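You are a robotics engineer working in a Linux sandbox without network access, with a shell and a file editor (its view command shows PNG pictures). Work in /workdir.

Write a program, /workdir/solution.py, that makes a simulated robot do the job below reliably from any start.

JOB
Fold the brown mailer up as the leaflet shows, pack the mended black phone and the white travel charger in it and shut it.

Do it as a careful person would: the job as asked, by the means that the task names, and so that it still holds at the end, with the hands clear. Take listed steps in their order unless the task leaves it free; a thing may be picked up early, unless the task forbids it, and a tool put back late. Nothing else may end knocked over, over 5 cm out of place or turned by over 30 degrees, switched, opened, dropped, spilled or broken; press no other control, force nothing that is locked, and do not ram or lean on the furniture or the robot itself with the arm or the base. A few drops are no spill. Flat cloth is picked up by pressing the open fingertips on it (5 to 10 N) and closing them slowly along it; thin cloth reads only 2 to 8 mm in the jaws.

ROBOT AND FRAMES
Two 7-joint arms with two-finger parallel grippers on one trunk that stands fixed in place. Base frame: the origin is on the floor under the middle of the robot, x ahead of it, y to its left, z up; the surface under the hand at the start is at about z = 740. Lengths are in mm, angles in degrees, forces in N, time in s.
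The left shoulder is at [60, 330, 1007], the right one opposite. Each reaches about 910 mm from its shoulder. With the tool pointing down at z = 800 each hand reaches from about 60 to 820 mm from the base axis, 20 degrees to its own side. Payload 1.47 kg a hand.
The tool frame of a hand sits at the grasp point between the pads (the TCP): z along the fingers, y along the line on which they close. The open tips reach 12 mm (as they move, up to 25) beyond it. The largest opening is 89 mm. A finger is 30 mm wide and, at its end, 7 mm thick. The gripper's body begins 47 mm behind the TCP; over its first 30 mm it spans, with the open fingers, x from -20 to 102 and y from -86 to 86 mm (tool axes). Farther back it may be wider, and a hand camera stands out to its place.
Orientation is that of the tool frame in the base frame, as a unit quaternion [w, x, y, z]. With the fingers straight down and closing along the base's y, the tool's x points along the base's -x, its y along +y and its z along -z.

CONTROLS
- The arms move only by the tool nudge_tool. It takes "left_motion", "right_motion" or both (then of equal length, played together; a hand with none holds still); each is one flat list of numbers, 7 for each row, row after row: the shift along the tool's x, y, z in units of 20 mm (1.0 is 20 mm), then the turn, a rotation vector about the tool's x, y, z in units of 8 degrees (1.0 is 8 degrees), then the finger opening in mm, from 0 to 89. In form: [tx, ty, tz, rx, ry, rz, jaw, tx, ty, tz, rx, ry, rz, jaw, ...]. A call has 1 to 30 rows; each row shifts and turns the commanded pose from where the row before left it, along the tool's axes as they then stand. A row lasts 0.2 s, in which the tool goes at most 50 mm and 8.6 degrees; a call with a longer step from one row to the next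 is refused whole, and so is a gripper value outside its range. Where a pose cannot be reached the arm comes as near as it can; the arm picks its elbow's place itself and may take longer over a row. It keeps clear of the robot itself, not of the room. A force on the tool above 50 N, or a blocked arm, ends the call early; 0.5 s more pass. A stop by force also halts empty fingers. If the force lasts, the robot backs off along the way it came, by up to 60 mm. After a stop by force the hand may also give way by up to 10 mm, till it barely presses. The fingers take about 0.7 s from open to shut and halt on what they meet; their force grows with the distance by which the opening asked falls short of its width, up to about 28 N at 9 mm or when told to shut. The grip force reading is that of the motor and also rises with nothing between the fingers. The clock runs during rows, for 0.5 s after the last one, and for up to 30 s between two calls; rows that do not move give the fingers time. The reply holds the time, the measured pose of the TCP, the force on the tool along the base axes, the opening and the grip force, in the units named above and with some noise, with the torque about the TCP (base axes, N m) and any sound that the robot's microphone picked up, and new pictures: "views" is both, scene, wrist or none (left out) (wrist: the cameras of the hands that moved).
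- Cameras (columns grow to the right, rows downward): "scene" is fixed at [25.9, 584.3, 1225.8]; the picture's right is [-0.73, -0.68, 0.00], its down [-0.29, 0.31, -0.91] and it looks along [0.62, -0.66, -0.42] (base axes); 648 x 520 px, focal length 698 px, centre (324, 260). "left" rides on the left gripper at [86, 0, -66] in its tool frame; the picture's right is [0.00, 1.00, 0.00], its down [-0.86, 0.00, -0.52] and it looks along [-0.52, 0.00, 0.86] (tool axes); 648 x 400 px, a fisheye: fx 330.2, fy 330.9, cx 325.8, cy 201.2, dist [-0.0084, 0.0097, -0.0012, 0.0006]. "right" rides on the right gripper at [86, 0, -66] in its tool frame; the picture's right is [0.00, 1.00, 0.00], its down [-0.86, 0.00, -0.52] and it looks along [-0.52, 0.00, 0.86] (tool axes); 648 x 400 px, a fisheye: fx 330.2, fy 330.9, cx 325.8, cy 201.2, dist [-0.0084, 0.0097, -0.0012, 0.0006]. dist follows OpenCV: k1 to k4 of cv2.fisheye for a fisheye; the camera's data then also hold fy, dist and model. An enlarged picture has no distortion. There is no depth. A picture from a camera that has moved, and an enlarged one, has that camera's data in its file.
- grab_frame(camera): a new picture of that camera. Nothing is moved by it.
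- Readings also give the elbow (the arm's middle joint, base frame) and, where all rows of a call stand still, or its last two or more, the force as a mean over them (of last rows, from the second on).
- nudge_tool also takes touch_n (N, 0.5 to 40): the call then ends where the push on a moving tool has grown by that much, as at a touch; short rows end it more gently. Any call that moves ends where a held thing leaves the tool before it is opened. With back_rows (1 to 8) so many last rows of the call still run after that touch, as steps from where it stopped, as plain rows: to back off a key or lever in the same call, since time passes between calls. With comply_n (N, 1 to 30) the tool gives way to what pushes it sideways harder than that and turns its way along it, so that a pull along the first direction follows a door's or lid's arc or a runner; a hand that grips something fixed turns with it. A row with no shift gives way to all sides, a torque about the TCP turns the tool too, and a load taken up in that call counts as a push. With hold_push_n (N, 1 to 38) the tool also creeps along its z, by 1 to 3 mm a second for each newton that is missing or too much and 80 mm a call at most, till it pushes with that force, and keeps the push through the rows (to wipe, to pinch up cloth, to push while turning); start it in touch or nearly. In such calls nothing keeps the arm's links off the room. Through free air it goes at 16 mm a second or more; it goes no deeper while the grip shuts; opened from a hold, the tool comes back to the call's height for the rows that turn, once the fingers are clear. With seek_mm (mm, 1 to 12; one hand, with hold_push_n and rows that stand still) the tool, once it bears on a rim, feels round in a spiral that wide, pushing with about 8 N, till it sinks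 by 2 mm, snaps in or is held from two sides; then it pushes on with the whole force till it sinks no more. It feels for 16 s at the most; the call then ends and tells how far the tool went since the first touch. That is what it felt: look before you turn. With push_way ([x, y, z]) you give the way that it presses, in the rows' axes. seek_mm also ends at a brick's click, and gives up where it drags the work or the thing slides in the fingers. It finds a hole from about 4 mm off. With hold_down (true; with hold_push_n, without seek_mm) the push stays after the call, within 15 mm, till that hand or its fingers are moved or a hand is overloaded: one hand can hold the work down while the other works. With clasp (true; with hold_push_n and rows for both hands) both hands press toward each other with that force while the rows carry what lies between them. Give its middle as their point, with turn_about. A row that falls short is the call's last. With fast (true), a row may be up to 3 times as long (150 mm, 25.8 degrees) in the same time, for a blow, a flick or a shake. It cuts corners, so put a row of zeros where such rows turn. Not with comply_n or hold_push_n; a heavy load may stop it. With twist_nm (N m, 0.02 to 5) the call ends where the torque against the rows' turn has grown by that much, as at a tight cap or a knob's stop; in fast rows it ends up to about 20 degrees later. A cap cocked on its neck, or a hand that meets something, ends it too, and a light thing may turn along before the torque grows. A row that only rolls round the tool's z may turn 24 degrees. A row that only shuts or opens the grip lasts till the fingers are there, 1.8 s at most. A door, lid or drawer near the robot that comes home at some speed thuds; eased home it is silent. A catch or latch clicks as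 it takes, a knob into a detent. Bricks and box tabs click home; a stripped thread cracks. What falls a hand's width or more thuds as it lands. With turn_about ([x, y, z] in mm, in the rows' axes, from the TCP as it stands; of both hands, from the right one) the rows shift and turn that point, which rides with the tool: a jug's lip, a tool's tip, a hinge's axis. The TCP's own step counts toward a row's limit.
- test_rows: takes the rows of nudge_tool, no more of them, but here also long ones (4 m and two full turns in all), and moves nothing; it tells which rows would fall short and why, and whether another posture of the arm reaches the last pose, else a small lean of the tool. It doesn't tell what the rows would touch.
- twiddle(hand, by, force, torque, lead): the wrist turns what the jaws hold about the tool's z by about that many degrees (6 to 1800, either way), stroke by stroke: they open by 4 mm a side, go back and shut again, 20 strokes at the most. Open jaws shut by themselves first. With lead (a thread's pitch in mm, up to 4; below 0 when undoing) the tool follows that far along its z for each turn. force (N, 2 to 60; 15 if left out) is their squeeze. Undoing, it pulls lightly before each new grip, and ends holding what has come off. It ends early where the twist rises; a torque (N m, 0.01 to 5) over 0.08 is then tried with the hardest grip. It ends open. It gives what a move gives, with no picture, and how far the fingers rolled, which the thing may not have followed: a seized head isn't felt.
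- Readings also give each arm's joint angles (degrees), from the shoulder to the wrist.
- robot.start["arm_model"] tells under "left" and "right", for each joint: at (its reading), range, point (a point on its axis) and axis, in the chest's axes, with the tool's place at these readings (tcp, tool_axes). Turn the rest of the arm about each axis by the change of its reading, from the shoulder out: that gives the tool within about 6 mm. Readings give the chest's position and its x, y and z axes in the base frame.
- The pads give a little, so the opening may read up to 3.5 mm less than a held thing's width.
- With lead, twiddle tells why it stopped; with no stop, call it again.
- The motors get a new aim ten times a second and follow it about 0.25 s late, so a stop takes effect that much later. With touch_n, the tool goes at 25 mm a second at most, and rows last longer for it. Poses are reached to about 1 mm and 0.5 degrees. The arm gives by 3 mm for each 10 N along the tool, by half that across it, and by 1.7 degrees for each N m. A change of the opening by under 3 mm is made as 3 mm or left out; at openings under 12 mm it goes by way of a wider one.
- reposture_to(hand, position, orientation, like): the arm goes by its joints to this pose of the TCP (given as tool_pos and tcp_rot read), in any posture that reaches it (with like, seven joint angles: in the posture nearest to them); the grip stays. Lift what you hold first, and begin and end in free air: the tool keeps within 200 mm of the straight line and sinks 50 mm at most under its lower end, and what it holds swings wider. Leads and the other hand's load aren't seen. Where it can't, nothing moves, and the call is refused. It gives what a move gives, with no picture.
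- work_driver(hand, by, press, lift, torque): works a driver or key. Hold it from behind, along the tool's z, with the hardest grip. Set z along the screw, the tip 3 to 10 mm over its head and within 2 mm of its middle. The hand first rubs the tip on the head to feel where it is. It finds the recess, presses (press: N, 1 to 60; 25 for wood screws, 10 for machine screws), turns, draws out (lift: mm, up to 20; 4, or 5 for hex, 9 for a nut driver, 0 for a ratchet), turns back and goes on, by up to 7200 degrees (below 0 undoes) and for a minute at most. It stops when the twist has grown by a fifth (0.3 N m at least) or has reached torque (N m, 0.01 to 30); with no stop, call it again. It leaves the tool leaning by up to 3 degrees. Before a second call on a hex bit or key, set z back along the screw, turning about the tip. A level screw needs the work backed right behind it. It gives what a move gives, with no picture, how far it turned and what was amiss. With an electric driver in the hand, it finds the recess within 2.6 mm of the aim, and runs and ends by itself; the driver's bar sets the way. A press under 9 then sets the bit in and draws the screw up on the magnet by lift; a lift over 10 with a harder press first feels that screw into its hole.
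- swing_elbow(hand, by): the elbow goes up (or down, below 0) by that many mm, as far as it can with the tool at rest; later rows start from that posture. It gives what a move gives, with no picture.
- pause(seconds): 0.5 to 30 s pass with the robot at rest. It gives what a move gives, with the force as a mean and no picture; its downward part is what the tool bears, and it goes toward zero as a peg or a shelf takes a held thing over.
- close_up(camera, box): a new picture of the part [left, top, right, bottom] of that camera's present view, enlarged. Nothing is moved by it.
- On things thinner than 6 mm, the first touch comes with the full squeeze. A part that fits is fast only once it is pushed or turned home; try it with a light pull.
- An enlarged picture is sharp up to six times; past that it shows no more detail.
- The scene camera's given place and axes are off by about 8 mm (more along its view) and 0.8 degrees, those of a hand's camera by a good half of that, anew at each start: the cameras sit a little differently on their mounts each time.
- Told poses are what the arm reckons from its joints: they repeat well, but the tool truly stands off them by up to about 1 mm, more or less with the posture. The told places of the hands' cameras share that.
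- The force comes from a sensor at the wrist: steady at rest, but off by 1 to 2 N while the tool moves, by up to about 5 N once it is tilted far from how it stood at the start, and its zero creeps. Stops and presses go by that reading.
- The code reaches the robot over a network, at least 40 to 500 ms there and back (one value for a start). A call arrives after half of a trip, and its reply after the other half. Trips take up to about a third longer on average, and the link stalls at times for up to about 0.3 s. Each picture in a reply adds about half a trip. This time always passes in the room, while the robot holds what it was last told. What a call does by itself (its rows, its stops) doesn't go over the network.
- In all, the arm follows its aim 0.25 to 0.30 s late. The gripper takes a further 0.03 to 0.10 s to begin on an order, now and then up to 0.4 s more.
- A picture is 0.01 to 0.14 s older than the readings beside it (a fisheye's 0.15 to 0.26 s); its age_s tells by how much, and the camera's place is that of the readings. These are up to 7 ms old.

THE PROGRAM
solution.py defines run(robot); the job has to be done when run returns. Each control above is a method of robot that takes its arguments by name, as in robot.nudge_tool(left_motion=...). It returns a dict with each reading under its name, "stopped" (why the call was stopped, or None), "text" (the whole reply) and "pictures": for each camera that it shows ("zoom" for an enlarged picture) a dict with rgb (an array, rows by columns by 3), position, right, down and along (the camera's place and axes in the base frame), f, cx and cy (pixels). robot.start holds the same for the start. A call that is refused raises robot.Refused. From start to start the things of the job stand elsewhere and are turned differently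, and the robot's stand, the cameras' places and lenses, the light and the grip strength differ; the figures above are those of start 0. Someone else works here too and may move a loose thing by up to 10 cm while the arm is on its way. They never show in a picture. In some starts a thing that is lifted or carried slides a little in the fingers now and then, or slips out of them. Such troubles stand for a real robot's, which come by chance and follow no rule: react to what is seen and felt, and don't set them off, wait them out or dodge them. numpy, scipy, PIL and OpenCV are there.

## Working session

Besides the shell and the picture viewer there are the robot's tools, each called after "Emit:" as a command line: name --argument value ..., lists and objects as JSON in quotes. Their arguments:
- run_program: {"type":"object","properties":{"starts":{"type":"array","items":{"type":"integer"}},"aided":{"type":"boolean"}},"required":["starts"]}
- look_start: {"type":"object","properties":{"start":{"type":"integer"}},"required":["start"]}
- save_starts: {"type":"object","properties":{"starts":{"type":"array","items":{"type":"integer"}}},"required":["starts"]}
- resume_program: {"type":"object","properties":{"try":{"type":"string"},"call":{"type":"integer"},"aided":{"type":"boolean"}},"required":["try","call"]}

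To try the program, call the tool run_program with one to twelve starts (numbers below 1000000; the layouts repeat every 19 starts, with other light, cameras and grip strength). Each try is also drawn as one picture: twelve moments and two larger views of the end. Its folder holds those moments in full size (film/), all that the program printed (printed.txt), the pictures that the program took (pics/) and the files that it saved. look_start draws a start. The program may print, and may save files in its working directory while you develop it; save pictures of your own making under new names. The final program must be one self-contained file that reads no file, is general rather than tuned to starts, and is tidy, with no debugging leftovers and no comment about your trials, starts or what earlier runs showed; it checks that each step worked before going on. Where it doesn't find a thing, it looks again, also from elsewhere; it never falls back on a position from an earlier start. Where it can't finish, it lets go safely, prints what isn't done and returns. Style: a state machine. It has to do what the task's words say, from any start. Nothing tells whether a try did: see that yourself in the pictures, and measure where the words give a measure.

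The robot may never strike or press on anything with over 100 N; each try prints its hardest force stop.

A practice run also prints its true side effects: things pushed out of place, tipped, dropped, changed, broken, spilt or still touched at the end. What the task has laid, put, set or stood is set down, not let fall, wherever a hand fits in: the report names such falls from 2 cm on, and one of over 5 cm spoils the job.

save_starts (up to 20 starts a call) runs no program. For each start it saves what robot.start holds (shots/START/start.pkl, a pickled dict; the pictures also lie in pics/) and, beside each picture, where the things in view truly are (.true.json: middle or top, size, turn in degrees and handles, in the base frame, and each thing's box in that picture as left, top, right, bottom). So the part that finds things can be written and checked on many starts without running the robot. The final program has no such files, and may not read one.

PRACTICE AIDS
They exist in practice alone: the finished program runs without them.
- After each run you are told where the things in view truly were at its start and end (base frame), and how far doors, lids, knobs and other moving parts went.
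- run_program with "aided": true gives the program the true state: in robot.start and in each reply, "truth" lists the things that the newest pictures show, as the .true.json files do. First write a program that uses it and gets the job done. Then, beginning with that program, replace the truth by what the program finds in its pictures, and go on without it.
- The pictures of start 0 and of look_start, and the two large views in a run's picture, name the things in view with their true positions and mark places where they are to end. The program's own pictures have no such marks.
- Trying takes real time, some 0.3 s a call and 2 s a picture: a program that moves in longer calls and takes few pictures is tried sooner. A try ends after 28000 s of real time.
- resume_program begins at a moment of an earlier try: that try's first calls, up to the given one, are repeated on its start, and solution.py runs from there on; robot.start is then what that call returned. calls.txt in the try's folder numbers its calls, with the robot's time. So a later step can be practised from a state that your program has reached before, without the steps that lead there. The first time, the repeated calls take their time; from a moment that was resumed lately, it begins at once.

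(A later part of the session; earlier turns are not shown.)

View /tmp/ends.png

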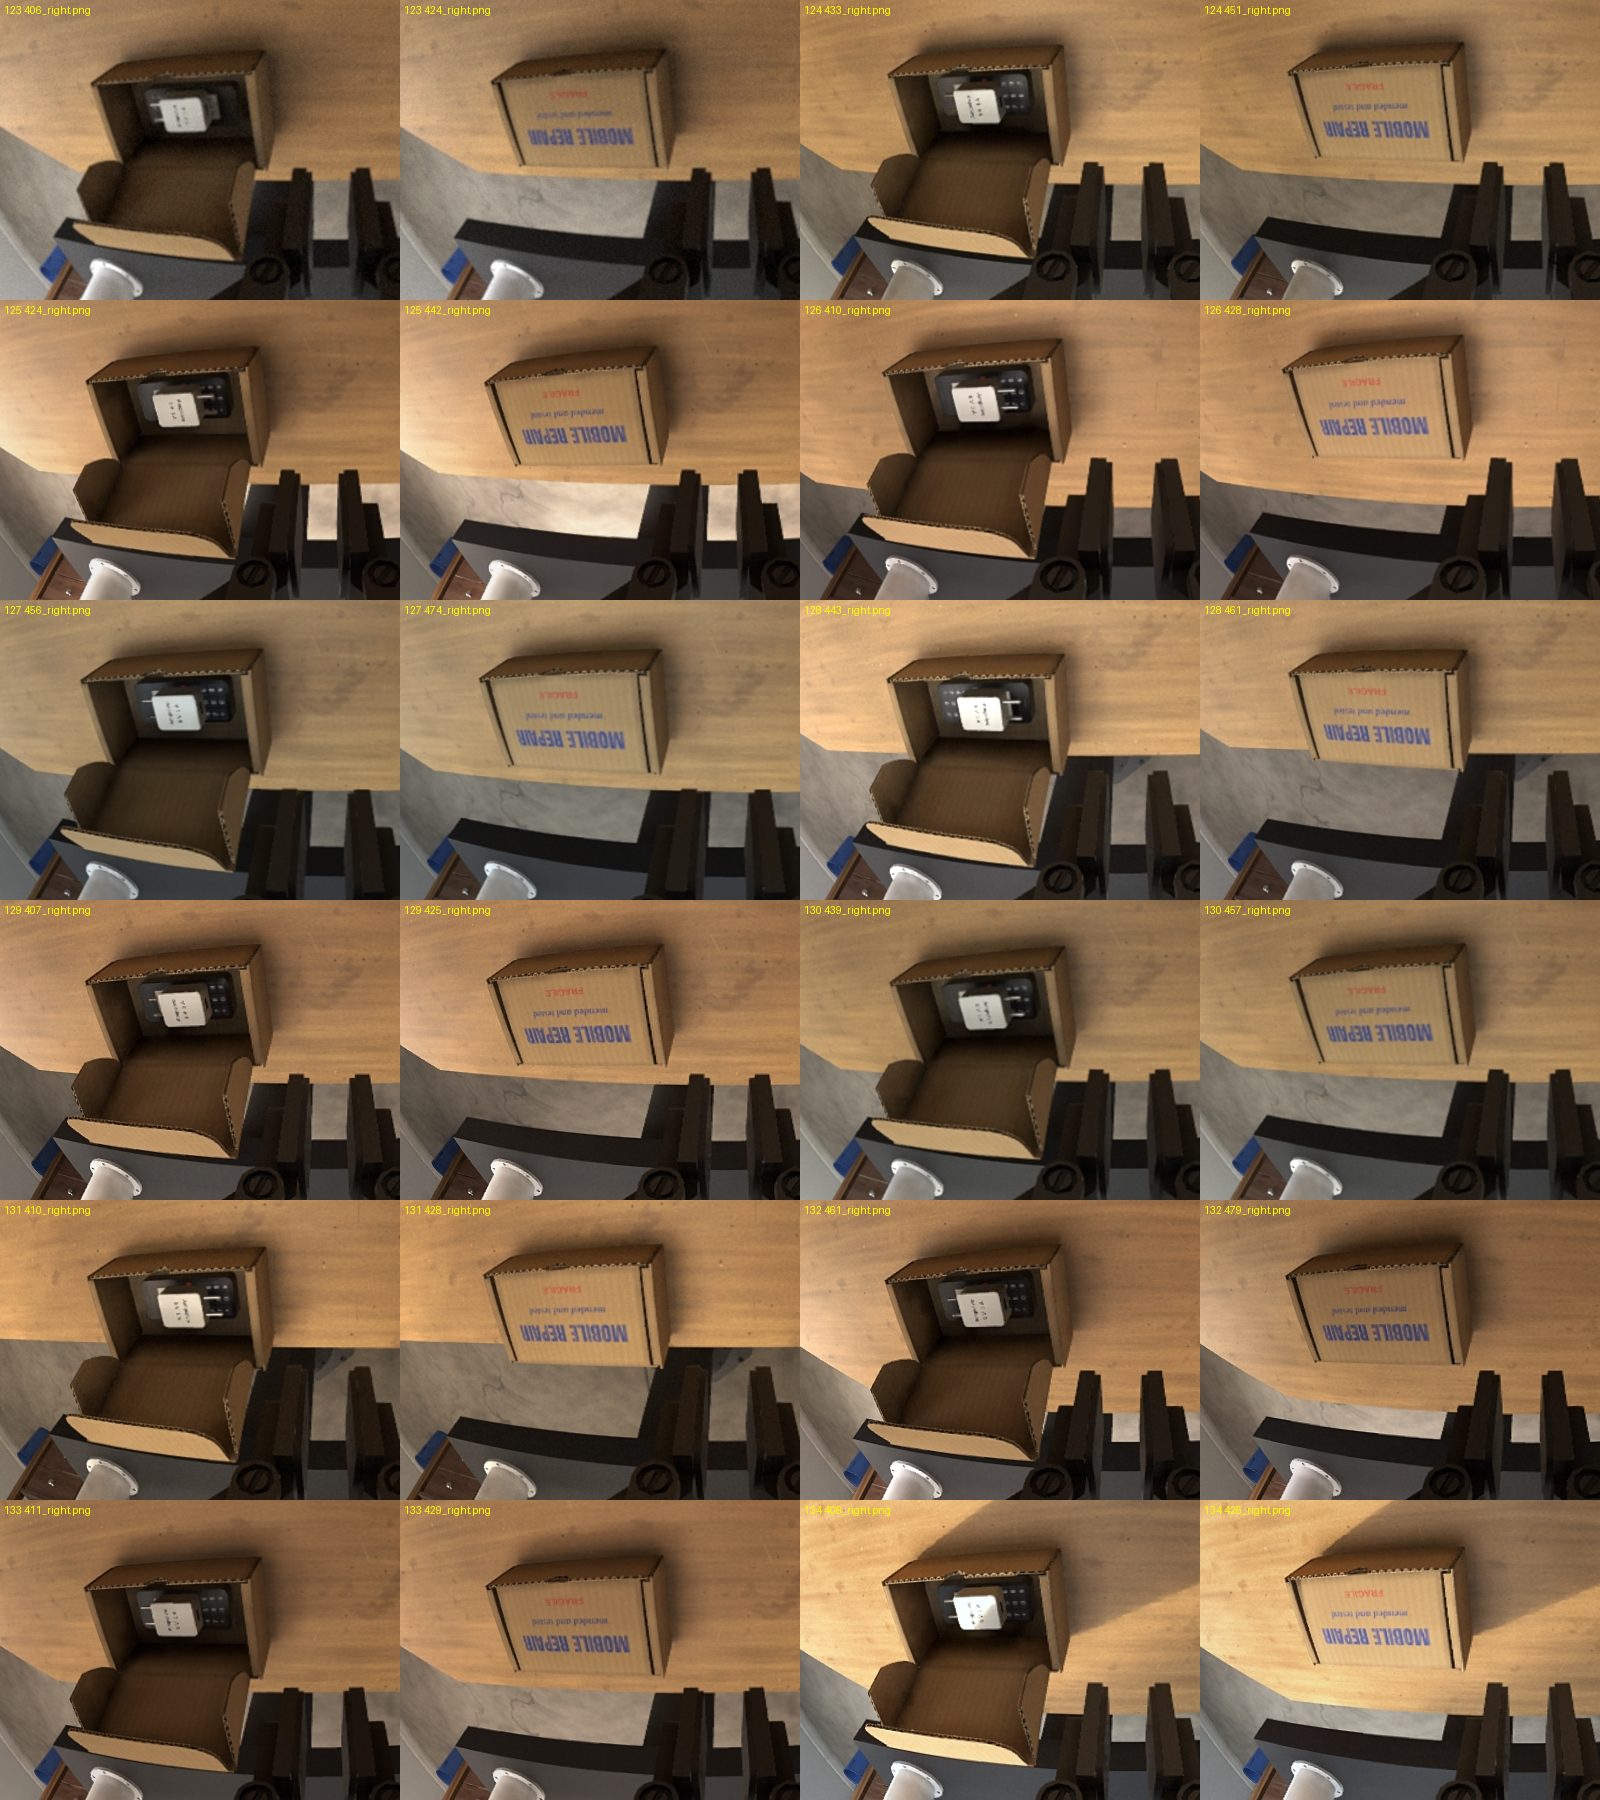

